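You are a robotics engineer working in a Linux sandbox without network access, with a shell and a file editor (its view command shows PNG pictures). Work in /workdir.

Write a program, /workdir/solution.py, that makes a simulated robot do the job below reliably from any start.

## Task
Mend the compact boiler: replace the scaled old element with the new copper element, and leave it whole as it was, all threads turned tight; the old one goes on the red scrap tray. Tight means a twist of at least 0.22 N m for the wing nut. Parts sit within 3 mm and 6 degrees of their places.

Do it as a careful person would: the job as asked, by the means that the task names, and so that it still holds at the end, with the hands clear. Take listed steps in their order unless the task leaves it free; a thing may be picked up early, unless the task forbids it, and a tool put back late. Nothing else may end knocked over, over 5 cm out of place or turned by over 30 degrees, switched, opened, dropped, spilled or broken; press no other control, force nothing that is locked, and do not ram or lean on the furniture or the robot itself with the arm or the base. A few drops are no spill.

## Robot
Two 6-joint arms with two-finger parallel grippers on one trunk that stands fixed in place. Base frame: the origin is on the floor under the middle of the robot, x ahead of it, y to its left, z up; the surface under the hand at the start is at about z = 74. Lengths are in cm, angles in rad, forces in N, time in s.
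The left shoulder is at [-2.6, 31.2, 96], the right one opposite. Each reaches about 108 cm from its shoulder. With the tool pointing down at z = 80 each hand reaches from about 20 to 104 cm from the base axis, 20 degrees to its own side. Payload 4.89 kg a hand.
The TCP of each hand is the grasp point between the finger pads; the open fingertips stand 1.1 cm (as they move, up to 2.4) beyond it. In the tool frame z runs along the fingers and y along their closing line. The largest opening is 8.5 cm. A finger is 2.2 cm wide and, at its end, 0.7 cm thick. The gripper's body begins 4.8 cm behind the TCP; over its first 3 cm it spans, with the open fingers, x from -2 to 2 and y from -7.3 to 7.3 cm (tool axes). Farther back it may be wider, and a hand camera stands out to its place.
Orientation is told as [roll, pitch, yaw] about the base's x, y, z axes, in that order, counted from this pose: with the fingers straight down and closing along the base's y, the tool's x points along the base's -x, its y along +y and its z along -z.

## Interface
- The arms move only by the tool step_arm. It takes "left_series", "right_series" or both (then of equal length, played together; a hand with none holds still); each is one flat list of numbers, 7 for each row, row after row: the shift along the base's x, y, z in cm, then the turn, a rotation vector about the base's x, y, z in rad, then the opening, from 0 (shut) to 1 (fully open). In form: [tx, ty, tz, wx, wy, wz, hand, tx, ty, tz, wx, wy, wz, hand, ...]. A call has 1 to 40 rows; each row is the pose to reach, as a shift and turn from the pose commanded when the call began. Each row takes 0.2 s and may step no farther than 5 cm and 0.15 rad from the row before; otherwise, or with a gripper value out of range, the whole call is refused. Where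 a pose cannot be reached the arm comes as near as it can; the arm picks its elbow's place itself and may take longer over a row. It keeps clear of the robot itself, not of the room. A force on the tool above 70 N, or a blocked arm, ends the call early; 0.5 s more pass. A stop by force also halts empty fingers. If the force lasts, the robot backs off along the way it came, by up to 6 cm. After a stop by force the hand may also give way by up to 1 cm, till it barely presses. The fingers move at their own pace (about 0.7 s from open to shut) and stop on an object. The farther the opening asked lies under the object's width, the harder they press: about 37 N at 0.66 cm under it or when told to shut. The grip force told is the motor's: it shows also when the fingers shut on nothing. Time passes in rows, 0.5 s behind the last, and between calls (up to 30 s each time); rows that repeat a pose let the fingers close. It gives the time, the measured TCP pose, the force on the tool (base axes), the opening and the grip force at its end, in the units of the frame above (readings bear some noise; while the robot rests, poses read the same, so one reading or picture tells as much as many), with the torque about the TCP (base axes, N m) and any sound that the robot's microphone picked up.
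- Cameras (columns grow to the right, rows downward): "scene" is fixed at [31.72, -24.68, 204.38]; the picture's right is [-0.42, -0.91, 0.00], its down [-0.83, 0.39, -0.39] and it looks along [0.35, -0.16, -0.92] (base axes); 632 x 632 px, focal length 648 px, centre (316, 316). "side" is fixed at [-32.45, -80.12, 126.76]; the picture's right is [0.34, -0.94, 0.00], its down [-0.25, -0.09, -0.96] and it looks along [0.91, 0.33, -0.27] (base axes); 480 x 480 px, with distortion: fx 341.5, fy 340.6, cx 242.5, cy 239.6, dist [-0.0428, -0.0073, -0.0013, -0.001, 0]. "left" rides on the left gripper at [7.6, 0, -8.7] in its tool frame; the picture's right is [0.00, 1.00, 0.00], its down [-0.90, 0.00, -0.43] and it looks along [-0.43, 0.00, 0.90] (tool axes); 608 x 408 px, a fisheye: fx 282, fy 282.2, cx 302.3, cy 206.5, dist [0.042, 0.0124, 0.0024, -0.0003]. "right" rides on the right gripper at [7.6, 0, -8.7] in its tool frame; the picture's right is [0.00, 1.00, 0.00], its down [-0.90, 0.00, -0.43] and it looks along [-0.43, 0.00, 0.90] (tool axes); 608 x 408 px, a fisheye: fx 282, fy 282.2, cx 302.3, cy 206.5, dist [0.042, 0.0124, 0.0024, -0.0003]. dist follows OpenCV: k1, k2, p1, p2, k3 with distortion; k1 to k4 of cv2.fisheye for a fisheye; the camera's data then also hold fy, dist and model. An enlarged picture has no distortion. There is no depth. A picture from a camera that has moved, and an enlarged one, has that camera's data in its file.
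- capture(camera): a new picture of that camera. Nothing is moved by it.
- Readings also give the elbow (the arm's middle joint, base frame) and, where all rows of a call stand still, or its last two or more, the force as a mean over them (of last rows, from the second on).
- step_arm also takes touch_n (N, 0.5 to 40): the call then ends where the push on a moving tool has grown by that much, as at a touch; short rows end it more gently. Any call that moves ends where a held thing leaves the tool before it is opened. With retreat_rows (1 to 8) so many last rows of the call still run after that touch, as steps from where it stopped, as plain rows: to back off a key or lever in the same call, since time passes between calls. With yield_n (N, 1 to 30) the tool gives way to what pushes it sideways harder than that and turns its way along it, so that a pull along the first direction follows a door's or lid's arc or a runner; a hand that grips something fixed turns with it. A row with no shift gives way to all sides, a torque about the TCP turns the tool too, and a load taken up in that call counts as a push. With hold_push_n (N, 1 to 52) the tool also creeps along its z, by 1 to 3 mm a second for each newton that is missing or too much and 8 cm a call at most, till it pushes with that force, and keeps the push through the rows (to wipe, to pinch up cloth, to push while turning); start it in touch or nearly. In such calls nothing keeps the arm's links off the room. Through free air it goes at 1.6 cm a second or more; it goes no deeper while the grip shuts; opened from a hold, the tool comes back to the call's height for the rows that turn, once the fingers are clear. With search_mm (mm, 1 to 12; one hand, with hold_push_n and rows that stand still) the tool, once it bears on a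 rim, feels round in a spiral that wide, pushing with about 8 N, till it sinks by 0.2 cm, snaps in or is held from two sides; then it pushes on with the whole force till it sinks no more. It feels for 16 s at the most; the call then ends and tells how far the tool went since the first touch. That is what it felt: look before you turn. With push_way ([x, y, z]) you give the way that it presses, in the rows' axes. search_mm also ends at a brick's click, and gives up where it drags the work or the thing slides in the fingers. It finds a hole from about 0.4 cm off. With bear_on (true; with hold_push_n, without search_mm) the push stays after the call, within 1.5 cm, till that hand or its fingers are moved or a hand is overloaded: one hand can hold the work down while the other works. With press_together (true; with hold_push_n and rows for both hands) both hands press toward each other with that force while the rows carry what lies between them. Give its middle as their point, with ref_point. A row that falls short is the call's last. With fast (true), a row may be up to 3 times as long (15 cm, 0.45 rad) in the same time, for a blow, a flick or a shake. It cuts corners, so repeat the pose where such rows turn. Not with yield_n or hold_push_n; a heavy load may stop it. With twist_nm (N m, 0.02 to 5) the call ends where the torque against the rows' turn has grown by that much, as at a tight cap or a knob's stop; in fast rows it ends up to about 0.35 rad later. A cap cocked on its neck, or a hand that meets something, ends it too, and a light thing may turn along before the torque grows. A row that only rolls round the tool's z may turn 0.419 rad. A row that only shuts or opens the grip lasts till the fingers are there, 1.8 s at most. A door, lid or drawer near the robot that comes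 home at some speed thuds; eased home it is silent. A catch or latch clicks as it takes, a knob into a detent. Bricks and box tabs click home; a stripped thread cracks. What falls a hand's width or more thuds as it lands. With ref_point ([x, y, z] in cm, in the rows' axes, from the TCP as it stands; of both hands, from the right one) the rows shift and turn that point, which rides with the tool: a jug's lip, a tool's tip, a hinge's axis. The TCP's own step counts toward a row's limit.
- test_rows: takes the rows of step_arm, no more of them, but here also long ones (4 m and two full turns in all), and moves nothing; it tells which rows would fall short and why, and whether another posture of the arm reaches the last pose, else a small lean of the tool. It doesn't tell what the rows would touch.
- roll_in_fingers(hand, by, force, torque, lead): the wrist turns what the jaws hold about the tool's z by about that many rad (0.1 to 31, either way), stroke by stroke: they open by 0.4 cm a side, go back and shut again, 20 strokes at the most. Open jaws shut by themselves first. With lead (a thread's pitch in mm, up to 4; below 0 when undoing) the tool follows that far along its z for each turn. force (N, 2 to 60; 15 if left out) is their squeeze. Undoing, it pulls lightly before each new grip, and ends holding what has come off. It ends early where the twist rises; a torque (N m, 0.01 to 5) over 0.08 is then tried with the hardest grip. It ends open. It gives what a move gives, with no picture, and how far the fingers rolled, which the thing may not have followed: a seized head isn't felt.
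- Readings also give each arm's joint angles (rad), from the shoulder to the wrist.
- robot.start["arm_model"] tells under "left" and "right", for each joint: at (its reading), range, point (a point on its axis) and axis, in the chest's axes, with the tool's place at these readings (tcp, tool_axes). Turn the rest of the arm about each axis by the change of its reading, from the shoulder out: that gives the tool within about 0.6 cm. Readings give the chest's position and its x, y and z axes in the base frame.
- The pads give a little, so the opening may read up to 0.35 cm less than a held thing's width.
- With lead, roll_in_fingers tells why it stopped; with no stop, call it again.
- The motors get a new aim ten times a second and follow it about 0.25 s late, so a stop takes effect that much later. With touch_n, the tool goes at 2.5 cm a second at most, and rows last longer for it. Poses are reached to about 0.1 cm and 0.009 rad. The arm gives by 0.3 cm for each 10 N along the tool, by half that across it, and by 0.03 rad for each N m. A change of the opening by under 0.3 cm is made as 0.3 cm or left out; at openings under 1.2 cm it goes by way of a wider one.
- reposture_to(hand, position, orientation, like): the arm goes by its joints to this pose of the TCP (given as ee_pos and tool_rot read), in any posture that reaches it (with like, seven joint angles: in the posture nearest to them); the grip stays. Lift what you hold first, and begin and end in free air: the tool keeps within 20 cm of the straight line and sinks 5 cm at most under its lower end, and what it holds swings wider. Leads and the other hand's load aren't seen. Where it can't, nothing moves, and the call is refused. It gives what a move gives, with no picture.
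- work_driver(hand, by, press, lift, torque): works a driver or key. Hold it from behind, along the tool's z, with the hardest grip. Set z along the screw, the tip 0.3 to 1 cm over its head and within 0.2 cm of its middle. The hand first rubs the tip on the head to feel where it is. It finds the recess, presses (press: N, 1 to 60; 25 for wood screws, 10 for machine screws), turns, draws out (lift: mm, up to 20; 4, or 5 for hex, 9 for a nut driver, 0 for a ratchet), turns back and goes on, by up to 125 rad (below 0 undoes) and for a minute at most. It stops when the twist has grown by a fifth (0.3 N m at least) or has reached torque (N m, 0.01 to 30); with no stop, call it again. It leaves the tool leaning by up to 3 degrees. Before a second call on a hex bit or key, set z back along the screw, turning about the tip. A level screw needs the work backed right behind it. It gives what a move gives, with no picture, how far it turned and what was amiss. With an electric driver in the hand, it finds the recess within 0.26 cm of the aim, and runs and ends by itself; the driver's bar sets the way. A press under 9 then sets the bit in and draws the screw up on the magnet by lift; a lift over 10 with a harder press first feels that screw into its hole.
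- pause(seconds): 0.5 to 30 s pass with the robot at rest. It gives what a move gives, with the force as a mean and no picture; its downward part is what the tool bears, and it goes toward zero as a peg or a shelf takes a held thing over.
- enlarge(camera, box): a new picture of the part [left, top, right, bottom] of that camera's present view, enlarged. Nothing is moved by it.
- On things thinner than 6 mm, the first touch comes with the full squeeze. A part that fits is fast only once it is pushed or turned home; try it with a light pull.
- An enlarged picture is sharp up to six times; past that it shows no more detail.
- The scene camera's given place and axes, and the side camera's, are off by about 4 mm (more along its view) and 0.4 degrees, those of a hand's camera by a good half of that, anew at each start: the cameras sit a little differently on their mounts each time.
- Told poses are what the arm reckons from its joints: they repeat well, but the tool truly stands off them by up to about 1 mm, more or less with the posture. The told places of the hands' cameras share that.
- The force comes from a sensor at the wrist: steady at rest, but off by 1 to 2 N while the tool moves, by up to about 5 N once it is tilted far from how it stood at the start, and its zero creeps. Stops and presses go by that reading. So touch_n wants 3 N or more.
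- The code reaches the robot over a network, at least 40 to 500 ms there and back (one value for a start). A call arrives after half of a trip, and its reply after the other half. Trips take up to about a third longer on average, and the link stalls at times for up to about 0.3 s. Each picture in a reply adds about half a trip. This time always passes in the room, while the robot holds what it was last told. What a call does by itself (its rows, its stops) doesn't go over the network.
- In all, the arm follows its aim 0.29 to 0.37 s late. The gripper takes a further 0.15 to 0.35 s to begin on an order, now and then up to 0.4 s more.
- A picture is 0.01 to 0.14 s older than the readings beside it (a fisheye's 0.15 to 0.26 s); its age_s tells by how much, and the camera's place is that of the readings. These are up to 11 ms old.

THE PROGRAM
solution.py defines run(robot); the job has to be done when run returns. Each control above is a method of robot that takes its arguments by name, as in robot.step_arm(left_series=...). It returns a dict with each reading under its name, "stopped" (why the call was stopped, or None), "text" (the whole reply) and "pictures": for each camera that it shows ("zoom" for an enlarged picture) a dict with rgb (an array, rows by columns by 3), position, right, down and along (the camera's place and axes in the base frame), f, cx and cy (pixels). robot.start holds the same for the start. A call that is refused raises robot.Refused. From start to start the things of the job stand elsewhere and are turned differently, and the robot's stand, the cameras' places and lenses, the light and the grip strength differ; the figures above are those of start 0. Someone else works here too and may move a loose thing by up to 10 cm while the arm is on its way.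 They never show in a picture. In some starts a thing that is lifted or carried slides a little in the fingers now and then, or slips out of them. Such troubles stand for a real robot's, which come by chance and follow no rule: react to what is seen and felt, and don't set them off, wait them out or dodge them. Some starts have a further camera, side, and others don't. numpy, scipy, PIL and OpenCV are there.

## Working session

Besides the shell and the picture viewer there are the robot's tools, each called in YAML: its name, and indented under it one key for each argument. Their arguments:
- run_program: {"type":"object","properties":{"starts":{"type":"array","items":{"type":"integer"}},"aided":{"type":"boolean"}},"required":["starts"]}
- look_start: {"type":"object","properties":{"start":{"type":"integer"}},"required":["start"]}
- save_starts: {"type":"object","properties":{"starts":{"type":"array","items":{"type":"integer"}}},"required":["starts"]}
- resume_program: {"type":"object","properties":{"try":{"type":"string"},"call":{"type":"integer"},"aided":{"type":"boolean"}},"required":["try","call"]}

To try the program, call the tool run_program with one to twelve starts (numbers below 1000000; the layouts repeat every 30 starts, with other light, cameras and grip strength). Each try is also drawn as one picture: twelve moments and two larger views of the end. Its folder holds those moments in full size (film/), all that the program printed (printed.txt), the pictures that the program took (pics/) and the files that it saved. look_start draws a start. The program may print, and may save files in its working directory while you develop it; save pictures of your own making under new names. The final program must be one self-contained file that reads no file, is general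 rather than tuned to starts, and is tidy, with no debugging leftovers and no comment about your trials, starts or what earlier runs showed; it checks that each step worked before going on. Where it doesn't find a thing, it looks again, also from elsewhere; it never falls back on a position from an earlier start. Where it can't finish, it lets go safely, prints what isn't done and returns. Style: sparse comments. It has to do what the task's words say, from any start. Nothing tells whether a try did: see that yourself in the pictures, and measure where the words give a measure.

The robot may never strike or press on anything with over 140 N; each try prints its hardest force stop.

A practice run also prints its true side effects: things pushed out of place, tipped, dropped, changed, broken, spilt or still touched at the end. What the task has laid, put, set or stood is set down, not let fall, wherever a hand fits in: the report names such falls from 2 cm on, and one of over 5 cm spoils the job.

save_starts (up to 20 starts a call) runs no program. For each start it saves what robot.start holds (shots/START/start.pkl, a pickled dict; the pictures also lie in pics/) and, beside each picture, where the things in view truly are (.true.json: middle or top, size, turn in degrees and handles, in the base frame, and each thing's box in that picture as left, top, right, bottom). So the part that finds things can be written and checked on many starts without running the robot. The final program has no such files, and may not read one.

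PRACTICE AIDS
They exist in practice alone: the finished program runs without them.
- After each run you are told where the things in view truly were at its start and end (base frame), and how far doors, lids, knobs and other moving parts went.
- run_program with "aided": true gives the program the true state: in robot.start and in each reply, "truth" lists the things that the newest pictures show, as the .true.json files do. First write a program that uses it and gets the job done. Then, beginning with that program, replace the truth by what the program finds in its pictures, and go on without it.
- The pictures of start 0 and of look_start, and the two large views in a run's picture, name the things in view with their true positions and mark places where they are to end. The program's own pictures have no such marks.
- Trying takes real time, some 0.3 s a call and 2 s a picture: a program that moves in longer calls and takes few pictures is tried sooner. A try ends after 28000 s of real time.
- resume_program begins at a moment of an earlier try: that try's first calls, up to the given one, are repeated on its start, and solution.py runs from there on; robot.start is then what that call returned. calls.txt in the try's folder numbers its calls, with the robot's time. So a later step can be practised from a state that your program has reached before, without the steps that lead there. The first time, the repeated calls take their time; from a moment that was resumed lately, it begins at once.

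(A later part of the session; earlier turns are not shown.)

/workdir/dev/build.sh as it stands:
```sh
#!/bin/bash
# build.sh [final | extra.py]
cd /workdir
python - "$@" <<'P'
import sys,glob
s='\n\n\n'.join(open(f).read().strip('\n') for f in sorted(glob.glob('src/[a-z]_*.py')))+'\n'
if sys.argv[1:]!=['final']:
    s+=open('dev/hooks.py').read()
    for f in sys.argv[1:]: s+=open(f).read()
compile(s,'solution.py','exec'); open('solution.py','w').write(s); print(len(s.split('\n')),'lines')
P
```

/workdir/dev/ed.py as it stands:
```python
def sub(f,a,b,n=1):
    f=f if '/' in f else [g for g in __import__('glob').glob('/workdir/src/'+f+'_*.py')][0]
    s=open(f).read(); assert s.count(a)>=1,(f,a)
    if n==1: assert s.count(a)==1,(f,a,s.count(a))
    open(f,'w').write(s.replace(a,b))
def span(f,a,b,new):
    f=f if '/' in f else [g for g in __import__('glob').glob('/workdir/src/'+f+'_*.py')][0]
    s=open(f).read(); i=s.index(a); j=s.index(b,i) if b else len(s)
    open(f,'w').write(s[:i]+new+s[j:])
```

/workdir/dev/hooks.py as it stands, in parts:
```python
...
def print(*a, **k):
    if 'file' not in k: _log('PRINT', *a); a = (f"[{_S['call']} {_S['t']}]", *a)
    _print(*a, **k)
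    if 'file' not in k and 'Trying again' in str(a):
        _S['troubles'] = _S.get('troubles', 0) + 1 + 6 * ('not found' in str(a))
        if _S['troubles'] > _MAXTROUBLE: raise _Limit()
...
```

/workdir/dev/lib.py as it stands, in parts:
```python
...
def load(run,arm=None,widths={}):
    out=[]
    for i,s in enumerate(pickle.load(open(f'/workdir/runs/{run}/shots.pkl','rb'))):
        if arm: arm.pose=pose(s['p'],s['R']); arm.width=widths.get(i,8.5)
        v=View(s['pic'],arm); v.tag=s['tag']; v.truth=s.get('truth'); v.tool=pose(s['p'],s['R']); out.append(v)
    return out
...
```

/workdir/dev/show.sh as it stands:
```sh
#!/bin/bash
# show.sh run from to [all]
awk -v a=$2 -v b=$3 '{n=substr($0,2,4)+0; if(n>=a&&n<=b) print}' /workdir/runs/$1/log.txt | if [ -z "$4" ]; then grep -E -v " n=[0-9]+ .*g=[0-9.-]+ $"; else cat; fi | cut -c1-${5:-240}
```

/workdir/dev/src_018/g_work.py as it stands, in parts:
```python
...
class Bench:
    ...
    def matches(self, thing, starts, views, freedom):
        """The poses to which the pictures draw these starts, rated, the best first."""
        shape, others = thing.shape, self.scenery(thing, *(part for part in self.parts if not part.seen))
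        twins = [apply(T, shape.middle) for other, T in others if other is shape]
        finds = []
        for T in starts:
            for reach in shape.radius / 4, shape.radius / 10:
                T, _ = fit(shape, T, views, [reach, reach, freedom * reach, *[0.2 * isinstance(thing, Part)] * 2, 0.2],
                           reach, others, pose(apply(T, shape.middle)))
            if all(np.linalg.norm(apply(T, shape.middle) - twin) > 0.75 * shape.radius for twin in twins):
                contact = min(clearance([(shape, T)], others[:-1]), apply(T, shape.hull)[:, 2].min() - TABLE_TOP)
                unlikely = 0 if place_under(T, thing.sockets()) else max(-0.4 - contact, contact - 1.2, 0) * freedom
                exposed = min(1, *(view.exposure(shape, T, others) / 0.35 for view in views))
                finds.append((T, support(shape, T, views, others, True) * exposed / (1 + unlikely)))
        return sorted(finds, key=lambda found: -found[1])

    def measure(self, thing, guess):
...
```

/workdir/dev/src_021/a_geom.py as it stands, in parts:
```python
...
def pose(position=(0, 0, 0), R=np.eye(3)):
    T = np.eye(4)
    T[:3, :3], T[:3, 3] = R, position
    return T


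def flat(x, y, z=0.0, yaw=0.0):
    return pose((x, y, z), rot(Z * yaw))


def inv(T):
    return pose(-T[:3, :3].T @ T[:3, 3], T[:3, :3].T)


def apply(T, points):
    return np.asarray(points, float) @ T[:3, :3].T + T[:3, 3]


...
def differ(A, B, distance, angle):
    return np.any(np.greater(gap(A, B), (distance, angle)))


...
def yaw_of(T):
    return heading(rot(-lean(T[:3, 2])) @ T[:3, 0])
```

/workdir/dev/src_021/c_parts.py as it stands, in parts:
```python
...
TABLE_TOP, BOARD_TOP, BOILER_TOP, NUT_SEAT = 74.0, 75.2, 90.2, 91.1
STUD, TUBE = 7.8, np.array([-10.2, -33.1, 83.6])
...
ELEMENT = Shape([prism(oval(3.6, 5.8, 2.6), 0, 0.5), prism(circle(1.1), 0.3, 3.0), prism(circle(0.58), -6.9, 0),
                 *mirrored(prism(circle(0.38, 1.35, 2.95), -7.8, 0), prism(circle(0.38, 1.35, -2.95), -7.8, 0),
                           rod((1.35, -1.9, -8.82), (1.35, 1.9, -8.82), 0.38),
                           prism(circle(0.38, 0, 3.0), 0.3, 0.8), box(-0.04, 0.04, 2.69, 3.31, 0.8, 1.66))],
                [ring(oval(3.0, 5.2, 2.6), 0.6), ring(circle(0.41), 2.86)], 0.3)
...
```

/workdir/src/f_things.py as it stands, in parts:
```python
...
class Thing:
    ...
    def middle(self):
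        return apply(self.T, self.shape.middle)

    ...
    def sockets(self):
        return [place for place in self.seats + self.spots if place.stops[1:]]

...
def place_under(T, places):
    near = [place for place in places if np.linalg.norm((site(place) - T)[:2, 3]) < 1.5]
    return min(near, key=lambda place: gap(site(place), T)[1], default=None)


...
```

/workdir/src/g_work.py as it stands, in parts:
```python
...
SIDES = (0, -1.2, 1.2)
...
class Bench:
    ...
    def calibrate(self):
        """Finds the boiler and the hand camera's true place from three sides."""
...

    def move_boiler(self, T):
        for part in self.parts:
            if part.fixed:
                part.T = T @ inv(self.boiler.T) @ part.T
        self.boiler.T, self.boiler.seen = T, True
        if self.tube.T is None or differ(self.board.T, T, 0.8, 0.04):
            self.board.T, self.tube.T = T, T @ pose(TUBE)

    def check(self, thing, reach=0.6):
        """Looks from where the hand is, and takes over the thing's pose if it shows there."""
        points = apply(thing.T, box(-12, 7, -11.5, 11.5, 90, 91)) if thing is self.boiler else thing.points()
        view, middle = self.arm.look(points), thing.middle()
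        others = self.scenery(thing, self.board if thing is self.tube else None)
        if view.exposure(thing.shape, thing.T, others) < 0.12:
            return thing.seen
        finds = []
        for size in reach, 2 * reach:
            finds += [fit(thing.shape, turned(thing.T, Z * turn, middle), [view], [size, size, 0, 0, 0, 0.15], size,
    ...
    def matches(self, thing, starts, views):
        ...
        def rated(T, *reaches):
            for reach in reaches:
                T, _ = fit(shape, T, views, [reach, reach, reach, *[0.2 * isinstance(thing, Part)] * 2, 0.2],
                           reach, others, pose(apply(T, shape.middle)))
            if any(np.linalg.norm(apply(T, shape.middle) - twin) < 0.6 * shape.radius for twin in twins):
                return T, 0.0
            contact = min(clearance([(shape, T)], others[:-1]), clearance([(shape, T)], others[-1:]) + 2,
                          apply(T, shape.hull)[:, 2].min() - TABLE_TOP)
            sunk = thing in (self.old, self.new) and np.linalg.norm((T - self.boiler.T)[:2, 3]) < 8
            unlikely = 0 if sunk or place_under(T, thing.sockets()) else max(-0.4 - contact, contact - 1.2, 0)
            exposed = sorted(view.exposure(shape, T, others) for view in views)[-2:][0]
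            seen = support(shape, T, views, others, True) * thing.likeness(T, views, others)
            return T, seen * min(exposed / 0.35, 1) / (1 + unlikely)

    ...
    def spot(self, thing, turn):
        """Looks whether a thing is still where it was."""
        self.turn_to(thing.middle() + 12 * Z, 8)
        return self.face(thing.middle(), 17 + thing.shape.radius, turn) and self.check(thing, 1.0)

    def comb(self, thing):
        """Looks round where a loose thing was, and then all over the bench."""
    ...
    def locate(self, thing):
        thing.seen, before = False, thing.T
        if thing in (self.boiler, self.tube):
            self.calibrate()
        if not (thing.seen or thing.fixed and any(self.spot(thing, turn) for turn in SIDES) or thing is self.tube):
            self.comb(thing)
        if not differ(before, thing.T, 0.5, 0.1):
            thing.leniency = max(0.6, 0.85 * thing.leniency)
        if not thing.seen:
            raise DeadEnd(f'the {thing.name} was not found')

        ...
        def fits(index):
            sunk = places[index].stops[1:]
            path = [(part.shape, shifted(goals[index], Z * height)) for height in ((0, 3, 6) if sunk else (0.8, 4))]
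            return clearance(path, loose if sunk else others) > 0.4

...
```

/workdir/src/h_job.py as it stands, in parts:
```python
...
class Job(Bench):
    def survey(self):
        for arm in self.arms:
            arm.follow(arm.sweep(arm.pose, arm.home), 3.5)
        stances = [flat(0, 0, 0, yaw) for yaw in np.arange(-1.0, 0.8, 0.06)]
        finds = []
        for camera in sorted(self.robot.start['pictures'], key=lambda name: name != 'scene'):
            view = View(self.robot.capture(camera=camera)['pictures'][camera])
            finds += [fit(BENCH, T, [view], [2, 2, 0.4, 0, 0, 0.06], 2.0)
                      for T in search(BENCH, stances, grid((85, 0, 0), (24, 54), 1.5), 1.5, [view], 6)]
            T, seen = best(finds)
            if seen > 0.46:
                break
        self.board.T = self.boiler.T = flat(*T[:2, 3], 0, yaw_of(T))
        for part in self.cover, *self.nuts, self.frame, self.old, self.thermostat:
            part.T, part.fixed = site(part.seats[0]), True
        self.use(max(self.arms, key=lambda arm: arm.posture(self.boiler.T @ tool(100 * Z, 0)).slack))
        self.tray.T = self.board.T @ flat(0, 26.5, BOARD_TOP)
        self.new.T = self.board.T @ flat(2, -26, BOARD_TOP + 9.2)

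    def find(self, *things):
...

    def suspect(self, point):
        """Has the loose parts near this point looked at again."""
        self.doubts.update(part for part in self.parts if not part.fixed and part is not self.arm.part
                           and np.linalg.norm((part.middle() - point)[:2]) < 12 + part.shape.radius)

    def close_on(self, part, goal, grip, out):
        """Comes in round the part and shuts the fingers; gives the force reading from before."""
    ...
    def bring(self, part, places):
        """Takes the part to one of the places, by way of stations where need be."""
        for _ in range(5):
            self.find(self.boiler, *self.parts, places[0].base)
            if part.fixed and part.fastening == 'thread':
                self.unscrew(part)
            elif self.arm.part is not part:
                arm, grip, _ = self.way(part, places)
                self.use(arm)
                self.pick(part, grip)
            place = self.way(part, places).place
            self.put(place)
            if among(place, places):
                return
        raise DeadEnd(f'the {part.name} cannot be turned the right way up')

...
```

```bash
cd /workdir && grep -h -E "measure (old|new) element" runs/02[1-5]_*/log.txt | grep -v "tilt .*/137" | cut -c1-100,190-260 | head -50
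```

```text
[  69  265.8] measure new element cpu 8 0.61 [ -4.94 -26.87  81.37] t0.03 | 0.61 [ -4.94 -26.87  81..01  0.04  0.17] yaw -0.3 tilt 1.5/1
[  47  152.9] measure new element cpu 7 0.61 [  6.46 -26.26  81.35] t0.03 | 0.61 [  6.46 -26.26  81..01  0.07  0.15] yaw -0.3 tilt 1.5/1
[  68  244.7] measure new element cpu 9 0.51 [ 11.16 -29.15  81.36] t0.02 | 0.51 [ 11.16 -29.15  81.06 0.03 0.16] yaw 0.2 tilt 1.3/1
[  68  250.2] measure new element cpu 8 0.63 [ 10.25 -29.68  81.39] t0.02 | 0.63 [ 10.25 -29.68  81.   0.04 0.19] yaw 0.5 tilt 1.3/1
[  40  128.9] measure new element cpu 8 0.59 [  6.25 -27.54  81.56] t0.13 | 0.59 [  6.25 -27.54  81..    0.11  0.16] yaw 0.1 tilt 7.3/8
[  40  131.8] measure new element cpu 8 0.55 [  8.85 -28.    81.46] t0.11 | 0.55 [  8.85 -28.    81.01 0.16 0.16] yaw 0.2 tilt 6.1/6
[ 269  965.2] measure old element cpu 9 0.47 [-11.82 -46.18  76.98] t1.36 | 0.47 [-11.82 -46.18  76.1  0.04 0.08] yaw -0.0 tilt 78.1/78
[  62  208.2] measure new element cpu 7 0.53 [ 11.11 -27.17  81.33] t0.02 | 0.53 [ 11.11 -27.17  81..08 -0.01  0.13] yaw 0.6 tilt 1.1/1
[ 179  599.5] measure old element cpu 9 0.36 [-3.7  25.08 78.51] t1.37 | 0.36 [-3.7  25.08 78.51] t1.01] yaw -0.9 tilt 78.7/78
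[  40  125.5] measure new element cpu 9 0.54 [  9.9  -27.43  81.42] t0.02 | 0.54 [  9.9  -27.43  81..03 -0.03  0.22] yaw -0.3 tilt 1.4/1
[  40  128.7] measure new element cpu 9 0.50 [  7.36 -26.74  81.3 ] t0.02 | 0.50 [  7.36 -26.74  81.01 0.05 0.1 ] yaw 0.1 tilt 1.3/1
[  47  157.8] measure new element cpu 10 0.51 [ 12.89 -26.23  79.37] t1.40 | 0.51 [ 12.89 -26.23  79.03 0.06 0.17] yaw -0.2 tilt 80.3/80
[ 189  678.5] measure new element cpu 10 0.66 [-10.19 -23.3   81.4 ] t0.03 | 0.66 [-10.19 -23.3   810.08  0.02  0.2 ] yaw -0.8 tilt 1.6/1
[  40  123.1] measure new element cpu 9 0.67 [  9.52 -28.    81.36] t0.02 | 0.67 [  9.52 -28.    81.   0.1  0.16] yaw -0.4 tilt 1.2/1
[  40  134.6] measure new element cpu 9 0.55 [ -4.99 -27.78  81.32] t0.02 | 0.55 [ -4.99 -27.78  81..08 -0.05  0.12] yaw 0.1 tilt 1.4/1
[ 161  561.1] measure old element cpu 10 0.46 [ 0.62 -0.86 93.79] t0.72 | 0.46 [ 0.62 -0.86 93.79] t0.19] yaw 6.5 tilt 41.5/41
[  40  124.1] measure new element cpu 9 0.45 [  6.35 -27.53  81.49] t0.13 | 0.45 [  6.35 -27.53  81..04  0.15  0.09] yaw 0.1 tilt 7.6/8
[  40  128.6] measure new element cpu 9 0.56 [ 10.16 -28.01  81.41] t0.02 | 0.56 [ 10.16 -28.01  81.02 0.04 0.21] yaw 0.8 tilt 1.4/1
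[  40  136.9] measure new element cpu 9 0.58 [  8.84 -27.99  81.43] t0.11 | 0.58 [  8.84 -27.99  81..06  0.02  0.13] yaw -0.8 tilt 6.3/6
[ 224  778.9] measure new element cpu 11 0.49 [ 1.49 -2.98 93.01] t1.41 | 0.49 [ 1.49 -2.98 93.01] t0.01] yaw 5.7 tilt 80.9/81
[  40  123.9] measure new element cpu 9 0.63 [ -4.86 -26.88  81.35] t0.02 | 0.63 [ -4.86 -26.88  81.15 0.05 0.15] yaw -0.5 tilt 1.3/1
[  47  152.4] measure new element cpu 9 0.43 [  6.48 -26.45  81.32] t0.02 | 0.43 [  6.48 -26.45  81.04 0.04 0.12] yaw -0.4 tilt 1.3/1
[ 328 1132.0] measure new element cpu 8 0.61 [  5.44 -23.53  81.85] t0.11 | 0.61 [  5.44 -23.53  81.09 0.19 0.15] yaw -0.3 tilt 6.6/7
[  40  131.7] measure new element cpu 8 0.61 [ -7.48 -28.73  81.39] t0.03 | 0.61 [ -7.48 -28.73  81.02 0.06 0.19] yaw 0.4 tilt 1.5/1
[  61  210.6] measure new element cpu 8 0.64 [ -5.78 -28.05  81.34] t0.02 | 0.64 [ -5.78 -28.05  81.01 0.05 0.14] yaw 0.0 tilt 1.3/1
```

```bash
cd /workdir && for s in 121 123 127 131; do echo == $s; grep -E "PRINT|INJECT" runs/025_start$s/log.txt | cut -c1-200; done
```

```text
== 121
[ 109  408.3] INJECT right wing nut 0 9
[ 111  411.6] PRINT Trying again: the right wing nut slipped out of the fingers.
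[ 133  502.1] PRINT Trying again: the right wing nut does not come off.
[ 284  835.1] INJECT right wing nut 3 9
[ 286  838.9] PRINT Trying again: the right wing nut slipped out of the fingers.
[ 422 1203.3] PRINT The boiler is mended.
== 123
[  48  150.2] INJECT thermostat 3 20
[  50  154.4] PRINT Trying again: the thermostat slipped out of the fingers.
[ 355 1030.6] PRINT Trying again: the thermostat is not where it was.
[ 364 1047.1] INJECT thermostat 5 20
[ 366 1051.4] PRINT Trying again: the thermostat slipped out of the fingers.
[ 387 1133.1] PRINT Trying again: the thermostat has shifted against its place.
[ 403 1201.8] PRINT Trying again: the thermostat has not stayed where it was put.
[ 428 1305.8] PRINT Trying again: the hand was stopped on its way.
[ 430 1312.7] PRINT Trying again: the hand was stopped on its way.
[ 492 1441.9] PRINT The boiler is mended.
== 127
[ 125  430.2] INJECT clamp frame 1 9
[ 127  433.9] PRINT Trying again: the clamp frame slipped out of the fingers.
[ 214  662.3] PRINT Trying again: the clamp frame slipped out of the fingers.
[ 337 1085.4] PRINT Trying again: the right wing nut is not where it was.
[ 360 1172.0] PRINT Trying again: the boiler is not where it was.
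[ 383 1264.3] PRINT Trying again: the right wing nut has not stayed where it was put.
[ 463 1475.5] INJECT thermostat 4 19
[ 465 1480.1] PRINT Trying again: the thermostat slipped out of the fingers.
[ 486 1564.3] PRINT Trying again: the thermostat has shifted against its place.
[ 575 1797.5] PRINT The boiler is mended.
== 131
[ 117  439.0] INJECT right wing nut 1 9
[ 119  442.4] PRINT Trying again: the right wing nut slipped out of the fingers.
[ 139  523.9] PRINT Trying again: the fingers missed the right wing nut.
[ 213  795.2] PRINT Trying again: the fingers missed the right wing nut.
[ 257  958.2] PRINT Trying again: the right wing nut has not stayed where it was put.
[ 312 1062.3] INJECT new element 4 23
[ 314 1066.5] PRINT Trying again: the new element slipped out of the fingers.
[ 551 1669.1] PRINT The boiler is mended.
```

```bash
cd /workdir && dev/show.sh 025_start123 384 436 "" 215; echo ======; dev/show.sh 025_start121 109 136 "" 215
```

```text
[ 385 1129.4] >> put ('board', array([ -8.43, -21.52,  77.18]), 1.57)
[ 385 1129.4] >> lower ('board', array([ -8.43, -21.52,  77.18]), 1.57)
[ 387 1133.1] check_grip thermostat: seen 0.64 at [ -9.69 -22.25  75.75] yaw 59.6 moved [-1.38 -0.46 -3.92] ERR [-0.65 -0.08 -2.33] yaw 26.9 tilt 123.1/90 
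[ 387 1133.1] PRINT Trying again: the thermostat has shifted against its place.
[ 387 1133.1] >> put ('board', array([ -8.43, -21.52,  77.18]), 1.57)
[ 387 1133.1] >> lower ('board', array([ -8.43, -21.52,  77.18]), 1.57)
[ 389 1137.2] check_grip thermostat: seen 0.66 at [ -8.21 -21.38  79.5 ] yaw 60.1 moved [ 0.23  0.08 -0.2 ] ERR [ 0.83  0.59 -2.38] yaw -49.7 tilt 90.3/56 
[ 391 1141.2] << lower True height -0.78 ERR [ 0.83  0.51 -2.39] yaw -49.9 tilt 90.2/56
[ 393 1145.4] >> locate thermostat
[ 399 1160.8] scan thermostat cpu 14 0.70 [ -5.36 -20.15  80.08] t3.13 | 0.70 [ -5.36 -20.14  80.08] t3.13 | 0.70 [ -5.36 -20.15  80.08] t3.13 | 0.70 [ -5.36 -20.15  80.08] t3.13 ERR [ 0.02  0.05 -0.12] yaw -23.9 ti
[ 403 1201.8] measure thermostat cpu 5 0.73 [ -5.41 -20.09  80.15] t3.14 | 0.73 [ -5.41 -20.09  80.15] t3.14 | 0.73 [ -5.41 -20.09  80.16] t3.14 | 0.73 [ -5.42 -20.09  80.15] t3.14 ERR [-0.02  0.11 -0.05] yaw -25.6 
[ 403 1201.8] PRINT Trying again: the thermostat has not stayed where it was put.
[ 404 1209.8] >> pick thermostat (0.6, 0.8200000000000001)
[ 406 1217.1] check thermostat: seen 0.72 at [ -5.42 -20.12  77.17] yaw 44.7 moved [-0.01 -0.03  0.  ] ERR [-0.04  0.08 -0.06] yaw -84.0 tilt 179.9/180 
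[ 411 1224.9] >> put ('board', array([-14.96, -46.  ,  75.98]), 1.57)
[ 411 1224.9] >> lower ('board', array([-14.96, -46.  ,  75.98]), 1.57)
[ 413 1230.3] check_grip thermostat: seen 0.77 at [-14.91 -45.98  78.5 ] yaw -60.0 moved [0.15 0.   0.04] ERR [-0.01  0.09  0.1 ] yaw -59.8 tilt 91.9/90 
[ 415 1234.2]    r n=8 {'touch_n': 3.5} p=[-11.57 -46.01  77.22] r=[-0.    0.76 -0.22] f=[ 1.1 -0.8 -0.7] tz=0.02 w=0.6 g=37.0 stopped in row 7 (right hand): the force on the tool changed by as much as was asked
[ 415 1234.2] << lower True height -0.01 ERR [-0.01  0.09  0.07] yaw -62.5 tilt 90.0/88
[ 417 1238.2] >> locate thermostat
[ 423 1253.6] scan thermostat cpu 14 0.62 [-12.09 -46.04  76.03] t1.59 | 0.62 [-12.09 -46.04  76.04] t1.59 | 0.62 [-12.09 -46.04  76.03] t1.59 | 0.62 [-12.09 -46.04  76.03] t1.59 ERR [-0.06  0.17  0.03] yaw 4.4 tilt
[ 427 1294.7] measure thermostat cpu 5 0.69 [-12.08 -46.04  76.1 ] t1.57 | 0.68 [-12.08 -46.05  76.1 ] t1.57 | 0.68 [-12.08 -46.05  76.1 ] t1.57 | 0.68 [-12.09 -46.05  76.11] t1.57 ERR [-0.05  0.17  0.1 ] yaw 2.1 ti
[ 427 1294.7] >> pick thermostat (4.0, 0.0)
[ 428 1305.8]    r n=22  p=[-19.85 -46.09  79.67] r=[ 0.   -0.97 -0.22] f=[-1.2  0.1  0.5] tz=-0.03 w=5.45 g=0.1 right hand out of reach, approached as far as the arm can: row 21 (row 21: the arm would meet the robo
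[ 428 1305.8] PRINT Trying again: the hand was stopped on its way.
[ 429 1306.7]    r n=5 {'touch_n': 10} p=[-19.93 -46.05  79.68] r=[ 0.   -0.97 -0.22] f=[-0.7  0.7  0.4] tz=-0.1 w=5.45 g=0.1 right hand out of reach, approached as far as the arm can: row 1 (row 1: the arm would me
[ 429 1306.7] >> pick thermostat (4.0, 0.0)
[ 430 1312.7]    r n=29  p=[-19.91 -46.04  79.77] r=[ 0.33  0.93 -2.95] f=[-1.1  0.8 -0.1] tz=-0.12 w=5.45 g=0.0 right hand out of reach, approached as far as the arm can: row 25 (row 25: the arm would meet the robo
[ 430 1312.7] PRINT Trying again: the hand was stopped on its way.
[ 431 1313.6]    r n=6 {'touch_n': 10} p=[-19.9  -46.03  79.76] r=[ 0.33  0.93 -2.95] f=[-1.   0.7  0. ] tz=-0.1 w=5.45 g=0.0 right hand out of reach, approached as far as the arm can: row 1 (row 1: the arm would me
[ 431 1313.6] >> pick thermostat (4.0, 0.25)
[ 433 1320.7] check thermostat: seen 0.65 at [-14.95 -46.07  76.  ] yaw -59.6 moved [ 0.09 -0.04  0.  ] ERR [0.04 0.14 0.01] yaw -60.3 tilt 90.2/90 
======
[ 109  408.3] >> put ('boiler', array([-8.8,  2. , 90.2]), 0.0)
[ 109  408.3] >> lower ('boiler', array([-8.8,  2. , 90.2]), 0.0)
[ 109  408.3] INJECT right wing nut 0 9
[ 111  411.6] PRINT Trying again: the right wing nut slipped out of the fingers.
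[ 115  419.2] check left wing nut: seen 0.83 at [-8.58  5.31 90.2 ] yaw -90.1 moved [ 0.05 -0.06  0.  ] ERR [0.05 0.08 0.05] yaw 0.1 tilt 0.0/0 
[ 115  419.2] >> locate right wing nut
[ 121  434.3] scan right wing nut cpu 10 0.59 [ 0.1  -7.74 92.97] t0.01 | 0.59 [ 0.1  -7.74 92.97] t0.01 | 0.59 [ 0.1  -7.74 92.97] t0.01 | 0.59 [ 0.1  -7.74 92.97] t0.01 ERR [0.02 0.03 0.07] yaw 0.2 tilt 0.6/0
[ 125  476.5] measure right wing nut cpu 4 0.64 [ 0.09 -7.76 93.  ] t0.01 | 0.64 [ 0.09 -7.76 93.  ] t0.01 | 0.64 [ 0.09 -7.76 93.  ] t0.01 | 0.64 [ 0.09 -7.76 93.  ] t0.01 ERR [0.02 0.01 0.1 ] yaw 0.3 tilt 0.4/0
[ 125  476.5] >> unscrew right wing nut
[ 127  490.5] check right wing nut: seen 0.89 at [ 0.16 -7.73 91.95] yaw -87.0 moved [0.07 0.04 0.  ] ERR [0.09 0.05 0.1 ] yaw 0.1 tilt 0.0/0 
[ 133  502.1]    l n=19  p=[-0.24 -7.02 94.84] r=[ 0.    0.02 -0.58] f=[-4.8  2.   1. ] tz=-0.05 w=0.0 g=32.1 stopped in row 13 (left hand): the held thing left the tool; the commanded pose is now the measured one
[ 133  502.1] PRINT Trying again: the right wing nut does not come off.
[ 135  506.9] >> unscrew right wing nut
```

```bash
cd /workdir && cp -r src dev/src_025 && PYTHONPATH=dev python - <<'P'
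from ed import *
sub('g',"""            sunk = thing in (self.old, self.new) and np.linalg.norm((T - self.boiler.T)[:2, 3]) < 8
            unlikely = 0 if sunk or place_under(T, thing.sockets()) else max(-0.4 - contact, contact - 1.2, 0)
""","""            unlikely = 0 if place_under(T, thing.sockets()) else max(-0.4 - contact, contact - 1.2, 0)
            if shape is ELEMENT and np.linalg.norm((T - self.boiler.T)[:2, 3]) < 8:
                # The bare gasket looks much like the flange of a fitted element.
                unlikely = 0.3 * (apply(T, shape.middle)[2] < BOILER_TOP)
""")
P
dev/build.sh && OMP_NUM_THREADS=1 timeout 500 python dev/mock.py 0 2 2>&1 | tail -8
```

```text
1845 lines
   old element     left  pick lean 0.15 spin -0.68 slack  5.4 | put (0.0,26.5) tilt 0.0 lean 0.15 spin -1.00 slack  9.3 w 2.16
   new element     right pick lean 0.15 spin  0.60 slack 12.6 | put (0.0,0.0) tilt 0.0 lean 0.15 spin  0.23 slack  6.7 w 2.16
   clamp frame     right pick lean 0.00 spin  1.04 slack 14.9 | put (0.0,0.0) tilt 0.0 lean 0.00 spin  1.01 slack  2.8 w 5.6
   left wing nut   left  pick lean 0.00 spin  0.08 slack 11.6 | put (0.0,7.8) tilt 0.0 lean 0.00 spin  0.04 slack  3.6 w 1.47
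   right wing nut  left  pick lean 0.10 spin  0.12 slack 13.5 | put (0.0,-7.8) tilt 0.0 lean 0.10 spin  0.22 slack  2.0 w 1.47
   thermostat      right pick lean 0.15 spin  0.08 slack 35.0 | put (0.0,0.0) tilt 0.0 lean 0.15 spin -0.31 slack  5.9 w 4.0
   cover           right pick lean 0.20 spin  0.71 slack  1.0 | put (0.0,0.0) tilt 0.0 lean 0.20 spin  1.05 slack  4.6 w 2.6
   ok sim 639s cpu 4.1s
```

run_program:
  starts: [150,151,152,153,154,155,156,157,158,159,160,161]
  aided: true

```text
start 150: the program ran to its end; ended at 1131 s after 419 calls; force stops 0; side effects: none; picture: runs/026_start150/film.png
truly, at the start (base frame, cm): new copper element middle [73.3, -59.2, 81.2], turned -171.0 degrees; service cover middle [80.9, -31.1, 93.6], turned -125.0 degrees; red scrap tray top [95.9, -9.3, 75.6], turned -125.0 degrees; blue t-shirt middle [58.9, -82.4, 78.4], its own corners (two of the hem, then the upper outer ends) [[50.7, -77.7, 74.3], [60.8, -81.4, 74.2], [44.9, -88.4, 75.2], [56.6, -73.6, 74.1]], the middle of its top edge [66.1, -91.3, 74.4], 12% lying open
truly, at the end (base frame, cm): new copper element middle [81.0, -31.2, 87.1], turned -125.0 degrees; service cover middle [81.0, -31.1, 93.6], turned -125.0 degrees; scaled old element middle [92.9, -9.3, 81.6], turned -125.0 degrees; red scrap tray top [96.0, -9.3, 75.6], turned -125.0 degrees
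[159 470.3] Trying again: the new element slipped out of the fingers.
[419 1130.5] The boiler is mended.

start 151: the program ran to its end; ended at 917 s after 359 calls; force stops 0; side effects: none; picture: runs/026_start151/film.png
truly, at the start (base frame, cm): new copper element middle [96.5, -5.8, 81.2], turned 107.0 degrees; service cover middle [87.7, 20.6, 93.6], turned -87.0 degrees; red scrap tray top [86.3, 47.1, 75.6], turned -87.0 degrees
truly, at the end (base frame, cm): new copper element middle [87.8, 20.7, 87.1], turned 94.0 degrees; service cover middle [87.8, 20.6, 93.6], turned -87.0 degrees; scaled old element middle [86.4, 46.9, 81.6], turned -87.0 degrees; red scrap tray top [86.4, 47.1, 75.6], turned -87.0 degrees
[359 916.6] The boiler is mended.

start 152: the program ran to its end; ended at 1122 s after 403 calls; force stops 0; side effects: none; picture: runs/026_start152/film.png
truly, at the start (base frame, cm): new copper element middle [88.9, -29.5, 79.2], turned -2.0 degrees; service cover middle [82.7, -0.9, 93.6], turned -103.0 degrees; red scrap tray top [88.9, 24.8, 75.6], turned -103.0 degrees; compact boiler middle [83.7, -1.2, 83.9], turned -103.0 degrees
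truly, at the end (base frame, cm): oval gasket middle [82.8, -0.9, 90.0], turned -104.0 degrees; new copper element middle [82.9, -0.9, 87.1], turned 76.0 degrees; clamp frame middle [82.8, -1.0, 91.5], turned -103.0 degrees; wing nut middle [84.6, 6.6, 92.2], turned -28.0 degrees; wing nut middle [81.0, -8.5, 92.2], turned -49.0 degrees; stem thermostat middle [82.8, -0.9, 90.2], turned -103.0 degrees; service cover middle [82.8, -0.9, 93.6], turned -104.0 degrees; scaled old element middle [88.9, 24.8, 81.6], turned -103.0 degrees
[403 1122.1] The boiler is mended.

start 153: the program ran to its end; ended at 1007 s after 373 calls; force stops 0; side effects: none; picture: runs/026_start153/film.png
truly, at the start (base frame, cm): new copper element middle [85.5, -41.3, 81.2], turned 91.0 degrees; service cover middle [82.4, -11.9, 93.6], turned -102.0 degrees; red scrap tray top [88.1, 14.0, 75.6], turned -102.0 degrees
truly, at the end (base frame, cm): new copper element middle [82.5, -11.9, 87.1], turned 78.0 degrees; service cover middle [82.4, -11.9, 93.6], turned -102.0 degrees; scaled old element middle [85.2, 12.9, 81.6], turned -103.0 degrees; red scrap tray top [88.1, 14.0, 75.6], turned -102.0 degrees
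[373 1006.8] The boiler is mended.

start 154: the program ran to its end; ended at 1020 s after 361 calls; force stops 0; side effects: none; picture: runs/026_start154/film.png
truly, at the start (base frame, cm): new copper element middle [74.5, -16.6, 81.2], turned 101.0 degrees; service cover middle [80.8, 11.0, 93.6], turned -93.0 degrees; red scrap tray top [81.9, 37.4, 75.6], turned -93.0 degrees
truly, at the end (base frame, cm): service cover middle [80.8, 11.0, 93.6], turned -93.0 degrees; scaled old element middle [81.8, 37.2, 81.6], turned -93.0 degrees; red scrap tray top [81.9, 37.5, 75.6], turned -92.0 degrees
[361 1019.4] The boiler is mended.

start 155: the program ran to its end; ended at 1091 s after 392 calls; force stops 0; side effects: none; picture: runs/026_start155/film.png
truly, at the start (base frame, cm): new copper element middle [94.1, -12.6, 81.2], turned 104.0 degrees; service cover middle [84.9, 17.5, 93.6], turned -92.0 degrees; red scrap tray top [86.0, 44.0, 75.6], turned -92.0 degrees; scrap tray middle [86.0, 44.0, 76.7], turned -92.0 degrees
truly, at the end (base frame, cm): new copper element middle [84.9, 17.4, 87.1], turned 89.0 degrees; service cover middle [85.0, 17.4, 93.6], turned -93.0 degrees; scaled old element middle [86.0, 43.8, 81.6], turned -92.0 degrees; red scrap tray top [86.0, 43.9, 75.6], turned -92.0 degrees
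[324 927.5] Trying again: the thermostat slipped out of the fingers.
[392 1091.1] The boiler is mended.

start 156: the program ran to its end; ended at 1068 s after 366 calls; force stops 0; side effects: none; picture: runs/026_start156/film.png
truly, at the start (base frame, cm): new copper element middle [92.2, -3.1, 81.4], turned -61.0 degrees; service cover middle [81.6, 23.2, 93.6], turned -81.0 degrees; red scrap tray top [77.5, 49.4, 75.6], turned -81.0 degrees
truly, at the end (base frame, cm): new copper element middle [81.6, 23.2, 87.1], turned -81.0 degrees; service cover middle [81.6, 23.2, 93.6], turned -81.0 degrees; scaled old element middle [77.5, 49.3, 81.6], turned -81.0 degrees; red scrap tray top [77.6, 49.4, 75.6], turned -81.0 degrees
[366 1067.9] The boiler is mended.

start 157: the program ran to its end; ended at 961 s after 371 calls; force stops 0; side effects: none; picture: runs/026_start157/film.png
truly, at the start (base frame, cm): new copper element middle [99.4, -6.6, 81.2], turned -134.0 degrees; service cover middle [86.6, 20.3, 93.6], turned -85.0 degrees; red scrap tray top [84.2, 46.7, 75.6], turned -85.0 degrees
truly, at the end (base frame, cm): new copper element middle [86.6, 20.2, 87.1], turned -86.0 degrees; service cover middle [86.6, 20.3, 93.6], turned -85.0 degrees; scaled old element middle [84.3, 46.6, 81.6], turned -85.0 degrees; red scrap tray top [84.2, 46.7, 75.6], turned -85.0 degrees
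[371 961.3] The boiler is mended.

start 158: the program ran to its end; ended at 1047 s after 388 calls; force stops 0; side effects: none; picture: runs/026_start158/film.png
truly, at the start (base frame, cm): new copper element middle [90.1, -2.5, 81.3], turned 27.0 degrees; service cover middle [80.0, 25.2, 93.6], turned -88.0 degrees; red scrap tray top [78.9, 51.6, 75.6], turned -88.0 degrees
truly, at the end (base frame, cm): new copper element middle [80.1, 25.2, 87.1], turned 92.0 degrees; service cover middle [80.0, 25.2, 93.6], turned -88.0 degrees; scaled old element middle [78.9, 51.4, 81.6], turned -88.0 degrees
[126 424.4] Trying again: the clamp frame slipped out of the fingers.
[388 1047.4] The boiler is mended.

start 159: the program ran to its end; ended at 975 s after 361 calls; force stops 0; side effects: none; picture: runs/026_start159/film.png
truly, at the start (base frame, cm): new copper element middle [79.5, -51.5, 81.2], turned 113.0 degrees; service cover middle [84.0, -22.5, 93.6], turned -121.0 degrees; red scrap tray top [97.7, 0.2, 75.6], turned -121.0 degrees; blue t-shirt middle [65.1, -75.0, 78.4], its own corners (two of the hem, then the upper outer ends) [[56.6, -70.9, 74.3], [67.0, -74.0, 74.2], [51.5, -81.9, 75.2], [62.3, -66.4, 74.1]], the middle of its top edge [72.9, -83.5, 74.4], 12% lying open
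truly, at the end (base frame, cm): new copper element middle [84.0, -22.5, 87.1], turned 59.0 degrees; service cover middle [84.0, -22.5, 93.6], turned -121.0 degrees; scaled old element middle [94.7, 0.0, 81.6], turned -121.0 degrees; red scrap tray top [97.7, 0.2, 75.6], turned -121.0 degrees
[361 975.2] The boiler is mended.

start 160: the program ran to its end; ended at 1082 s after 374 calls; force stops 0; side effects: none; picture: runs/026_start160/film.png
truly, at the start (base frame, cm): new copper element middle [69.7, -31.1, 81.2], turned 10.0 degrees; service cover middle [81.6, -6.5, 93.6], turned -105.0 degrees; red scrap tray top [88.4, 19.1, 75.6], turned -105.0 degrees
truly, at the end (base frame, cm): new copper element middle [81.7, -6.6, 87.1], turned 75.0 degrees; clamp frame middle [81.7, -6.5, 91.5], turned -105.0 degrees; wing nut middle [83.7, 1.0, 92.2], turned -15.0 degrees; wing nut middle [79.7, -14.1, 92.2], turned -15.0 degrees; stem thermostat middle [81.7, -6.5, 90.2], turned -104.0 degrees; service cover middle [81.7, -6.5, 93.6], turned -105.0 degrees; scaled old element middle [88.2, 19.1, 81.6], turned -104.0 degrees; red scrap tray top [88.4, 19.1, 75.6], turned -105.0 degrees
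[374 1082.2] The boiler is mended.

start 161: the program ran to its end; ended at 1121 s after 392 calls; force stops 0; side effects: none; picture: runs/026_start161/film.png
truly, at the start (base frame, cm): new copper element middle [90.5, -11.3, 81.2], turned -179.0 degrees; service cover middle [88.4, 15.8, 93.6], turned -99.0 degrees; red scrap tray top [92.6, 41.9, 75.6], turned -99.0 degrees
truly, at the end (base frame, cm): new copper element middle [88.5, 15.8, 87.1], turned -100.0 degrees; service cover middle [88.4, 15.8, 93.6], turned -99.0 degrees; scaled old element middle [92.6, 41.7, 81.6], turned -99.0 degrees
[186 566.6] Trying again: the clamp frame slipped out of the fingers.
[392 1121.0] The boiler is mended.
```

```bash
cd /workdir && cat > dev/moved.py <<'P'
import sys,pickle,numpy as np,re,glob
np.set_printoptions(precision=1,suppress=True)
def recs(d):
    try: f=open(f'{d}/fits.pkl','rb')
    except OSError: return
    while True:
        try: yield pickle.load(f)
        except Exception: return
for d in sys.argv[1:]:
    last={}; out=[]
    for r in recs(d):
        for t in r['truth'] or []:
            if 'centre' in t and t['name'] in ('compact boiler','repair board','scrap tray','oval gasket'):
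                p=np.array(t['centre']); n=t['name']
                if n in last and np.linalg.norm(p-last[n])>1: out.append(f"{n}@{r['call']} {p-last[n]}")
                last[n]=p
    if out: print(d,*out)
P
OMP_NUM_THREADS=1 python dev/moved.py runs/01[0-9]_* runs/02*; grep -h "not where it was" runs/01[6-9]_*/log.txt runs/02[0-6]_*/log.txt | sed 's/.*PRINT//' | sort | uniq -c
```

```text
      1  Trying again: the boiler is not where it was.
      1  Trying again: the clamp frame is not where it was.
     12  Trying again: the cover is not where it was.
      3  Trying again: the new element is not where it was.
      1  Trying again: the right wing nut is not where it was.
      1  Trying again: the thermostat is not where it was.Traceback (most recent call last):
  File "/workdir/dev/moved.py", line 12, in <module>
    for t in r['truth'] or []:
             ~^^^^^^^^^
TypeError: list indices must be integers or slices, not str
```

```bash
cd /workdir && OMP_NUM_THREADS=1 python dev/moved.py runs/01[4-9]_* runs/02* 2>&1 | tail; grep -l "cover is not where it was" runs/0*/log.txt; echo; for d in runs/026_* runs/018_*; do python - $d <<'P'
import sys,pickle,numpy as np
np.set_printoptions(precision=1,suppress=True)
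d=sys.argv[1]; f=open(d+'/fits.pkl','rb'); last=None; out=[]
while True:
    try: r=pickle.load(f)
    except EOFError: break
    for t in r['truth'] or []:
        if t['name']=='new copper element' and 'centre' in t:
            p=np.array(t['centre'])
            if last is None or np.linalg.norm(p-last)>1: out.append(f"@{r['call']} {p}")
            last=p
print(d,*out[:3])
P
done
```

```text
runs/020_start102/log.txt
runs/020_start90/log.txt
runs/020_start95/log.txt

runs/026_start150 @9 [ 73.3 -59.2  81.2] @163 [ 83.1 -53.6  77.3] @182 [ 59.2 -44.7  83.6]
runs/026_start151 @9 [96.5 -5.8 81.2] @158 [87.8 20.4 98.4] @162 [87.8 20.6 89.2]
runs/026_start152 @9 [ 88.9 -29.5  79.2] @168 [ 67.2 -21.3  83.6] @178 [ 67.3 -21.2  81.2]
runs/026_start153 @9 [ 85.5 -41.3  81.2] @158 [ 82.6 -11.8  98.5] @162 [ 82.5 -12.   89.1]
runs/026_start154 @9 [ 74.5 -16.6  81.2] @158 [80.8 10.9 98.6] @162 [80.9 11.  89.2]
runs/026_start155 @9 [ 94.1 -12.6  81.2] @166 [85.  17.4 98.5] @170 [85.  17.4 89.2]
runs/026_start156 @9 [92.2 -3.1 81.4] @158 [81.7 23.2 98.5] @162 [81.7 23.1 89.2]
runs/026_start157 @9 [99.4 -6.6 81.2] @165 [86.9 20.4 98.5] @172 [86.6 20.3 89.1]
runs/026_start158 @9 [90.1 -2.5 81.3] @182 [80.1 25.3 98.5] @186 [80.2 25.1 89.2]
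runs/026_start159 @9 [ 79.5 -51.5  81.2] @158 [ 84.  -22.6  98.5] @162 [ 84.  -22.5  89.1]
runs/026_start160 @9 [ 69.7 -31.1  81.2] @168 [81.7 -6.7 98.6] @172 [81.6 -6.6 89.1]
runs/026_start161 @9 [ 90.5 -11.3  81.2] @166 [88.7 15.9 98.5] @170 [88.6 15.6 89.2]
runs/018_start32 @9 [ 88.9 -29.5  79.2] @172 [ 67.1 -21.3  83.6] @178 [ 67.2 -21.3  81.2]
runs/018_start35 @9 [ 94.1 -12.6  81.2] @154 [85.1 17.5 98.5] @158 [84.9 17.5 89.2]
runs/018_start36 @10 [92.2 -3.1 81.4] @155 [81.6 23.2 98.5] @159 [81.6 23.2 89.2]
runs/018_start40 @9 [ 69.7 -31.1  81.2] @168 [81.7 -6.5 98.2] @172 [81.6 -6.6 89.1]
runs/018_start44 @9 [75.8 -7.1 81.2] @45 [71.7 -2.  83.8] @50 [71.6 -2.1 81.2]
runs/018_start7 @9 [99.4 -6.6 81.2] @164 [86.8 20.5 98.6] @168 [86.7 20.3 89.2]
```

```bash
cd /workdir && grep -B2 -A4 -E "(clamp frame|wing nut|thermostat|boiler) is not where it was" runs/01[6-9]_*/log.txt runs/02[0-6]_*/log.txt | grep -v " n=[0-9]* " | cut -c1-220
```

```text
runs/017_start7/log.txt-[ 311 1451.2] check clamp frame: seen 0.14 at [-8.79 -8.28 90.2 ] yaw -0.7 moved [0.03 0.17 0.  ] ERR [ 3.43 14.88 14.99] yaw -14.5 tilt 0.0/0 
runs/017_start7/log.txt:[ 311 1451.2] PRINT Trying again: the clamp frame is not where it was.
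runs/017_start7/log.txt-[ 312 1454.3] >> locate clamp frame
runs/017_start7/log.txt-[ 314 1458.2] scan clamp frame cpu 6 0.43 [  0.35 -15.2   81.07] t1.99 | 0.40 [  2.49 -15.6   80.18] t1.99 | 0.40 [  2.43 -14.88  81.79] t1.99 | 0.33 [-23.36 -20.53  82.48] t1.49 ERR [13.17  8.81 
--
runs/025_start123/log.txt-[ 355 1030.6] check thermostat: seen 0.64 at [-10.1  -32.98  83.6 ] yaw 16.6 moved [ 0.77 -0.09  0.  ] ERR [0.07 0.17 0.03] yaw -40.1 tilt 0.0/0 
runs/025_start123/log.txt:[ 355 1030.6] PRINT Trying again: the thermostat is not where it was.
runs/025_start123/log.txt-[ 356 1033.4] >> pick thermostat (4.0, 0.0)
runs/025_start123/log.txt-[ 358 1036.3] check thermostat: seen 0.61 at [-10.06 -33.03  83.6 ] yaw 19.1 moved [ 0.02 -0.05  0.  ] ERR [0.09 0.12 0.03] yaw -37.6 tilt 0.0/0 
--
runs/025_start127/log.txt-[ 337 1085.4] check right wing nut: seen 0.44 at [-8.33  3.9  90.98] yaw -98.4 moved [ 0.59 -0.35  0.  ] ERR [0.22 0.27 0.23] yaw 15.2 tilt 87.0/116 
runs/025_start127/log.txt:[ 337 1085.4] PRINT Trying again: the right wing nut is not where it was.
runs/025_start127/log.txt-[ 338 1089.0] >> tighten right wing nut
runs/025_start127/log.txt-[ 338 1089.0] >> locate right wing nut
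--
runs/025_start127/log.txt-[ 359 1172.0] check_grip right wing nut: seen 0.86 at [-9.7   4.71 93.03] yaw -166.7 moved [-0.06 -0.01 -0.  ] ERR [-0.21 -0.01 -0.06] yaw -4.1 tilt 30.3/30 
runs/025_start127/log.txt-[ 360 1172.0] check boiler: seen 0.35 at [0.36 0.09 0.  ] yaw -6.3 moved [0.19 0.2  0.  ] ERR [-0.97  0.16  0.3 ] yaw -5.7 tilt 0.0/0 
runs/025_start127/log.txt:[ 360 1172.0] PRINT Trying again: the boiler is not where it was.
runs/025_start127/log.txt-[ 360 1172.0] >> tighten right wing nut
runs/025_start127/log.txt-[ 360 1172.0] >> locate boiler
```

```bash
cd /workdir && PYTHONPATH=dev python - <<'P'
from ed import *
sub('g',"""    def move_boiler(self, T):
        for part in self.parts:
            if part.fixed:
                part.T = T @ inv(self.boiler.T) @ part.T
        self.boiler.T, self.boiler.seen = T, True
        if self.tube.T is None or differ(self.board.T, T, 0.8, 0.04):
            self.board.T, self.tube.T = T, T @ pose(TUBE)
""","""    def move_boiler(self, T):
        \"\"\"Its fitted parts go with it, and so does the board unless its tube is still seen where it was.\"\"\"
        for part in self.parts:
            if part.fixed:
                part.T = T @ inv(self.boiler.T) @ part.T
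        if not self.tube.seen:
            self.board.T, self.tube.T, self.tube.seen = T, T @ pose(TUBE), True
        elif differ(self.boiler.T, T, 0.8, 0.04):
            self.doubts.add(self.tube)
            self.suspect(T[:3, 3])
        self.boiler.T, self.boiler.seen = T, True

    def suspect(self, point):
        \"\"\"Has the loose parts near this point looked at again.\"\"\"
        self.doubts.update(part for part in self.parts if not part.fixed and part is not self.arm.part
                           and np.linalg.norm((part.middle() - point)[:2]) < 12 + part.shape.radius)
""")
sub('h',"""    def suspect(self, point):
        \"\"\"Has the loose parts near this point looked at again.\"\"\"
        self.doubts.update(part for part in self.parts if not part.fixed and part is not self.arm.part
                           and np.linalg.norm((part.middle() - point)[:2]) < 12 + part.shape.radius)

""","")
sub('g',"""        thing.seen, before = False, thing.T
        if thing in (self.boiler, self.tube):
            self.calibrate()
        if not (thing.seen or thing.fixed and any(self.spot(thing, turn) for turn in SIDES) or thing is self.tube):
            self.comb(thing)
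""","""        def spotted():
            return thing.seen or thing.fixed and any(self.spot(thing, turn) for turn in SIDES)

        thing.seen, before = False, thing.T
        if thing.fixed and not (thing in self.parts and spotted()):
            self.calibrate()
        if not spotted():
            self.comb(thing)
""")
sub('h',"""        self.board.T = self.boiler.T = flat(*T[:2, 3], 0, yaw_of(T))
""","""        self.board.T = self.boiler.T = flat(*T[:2, 3], 0, yaw_of(T))
        self.tube.seen = False
""")
sub('h',"self.find(self.boiler, *self.parts, places[0].base)","self.find(self.boiler, self.tube, *self.parts, places[0].base)")
P
grep -n "def find" -A10 src/h_job.py
```

```text
67:    def find(self, *things):
68-        for thing in things:
69-            if thing.seen and thing in self.doubts:
70-                self.spot(thing, 0)
71-            self.doubts.discard(thing)
72-        for thing in sorted(things, key=lambda thing: -thing.shape.radius):
73-            if not thing.seen:
74-                self.locate(thing)
75-
76-    def close_on(self, part, goal, grip, out):
77-        """Comes in round the part and shuts the fingers; gives the force reading from before."""
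```

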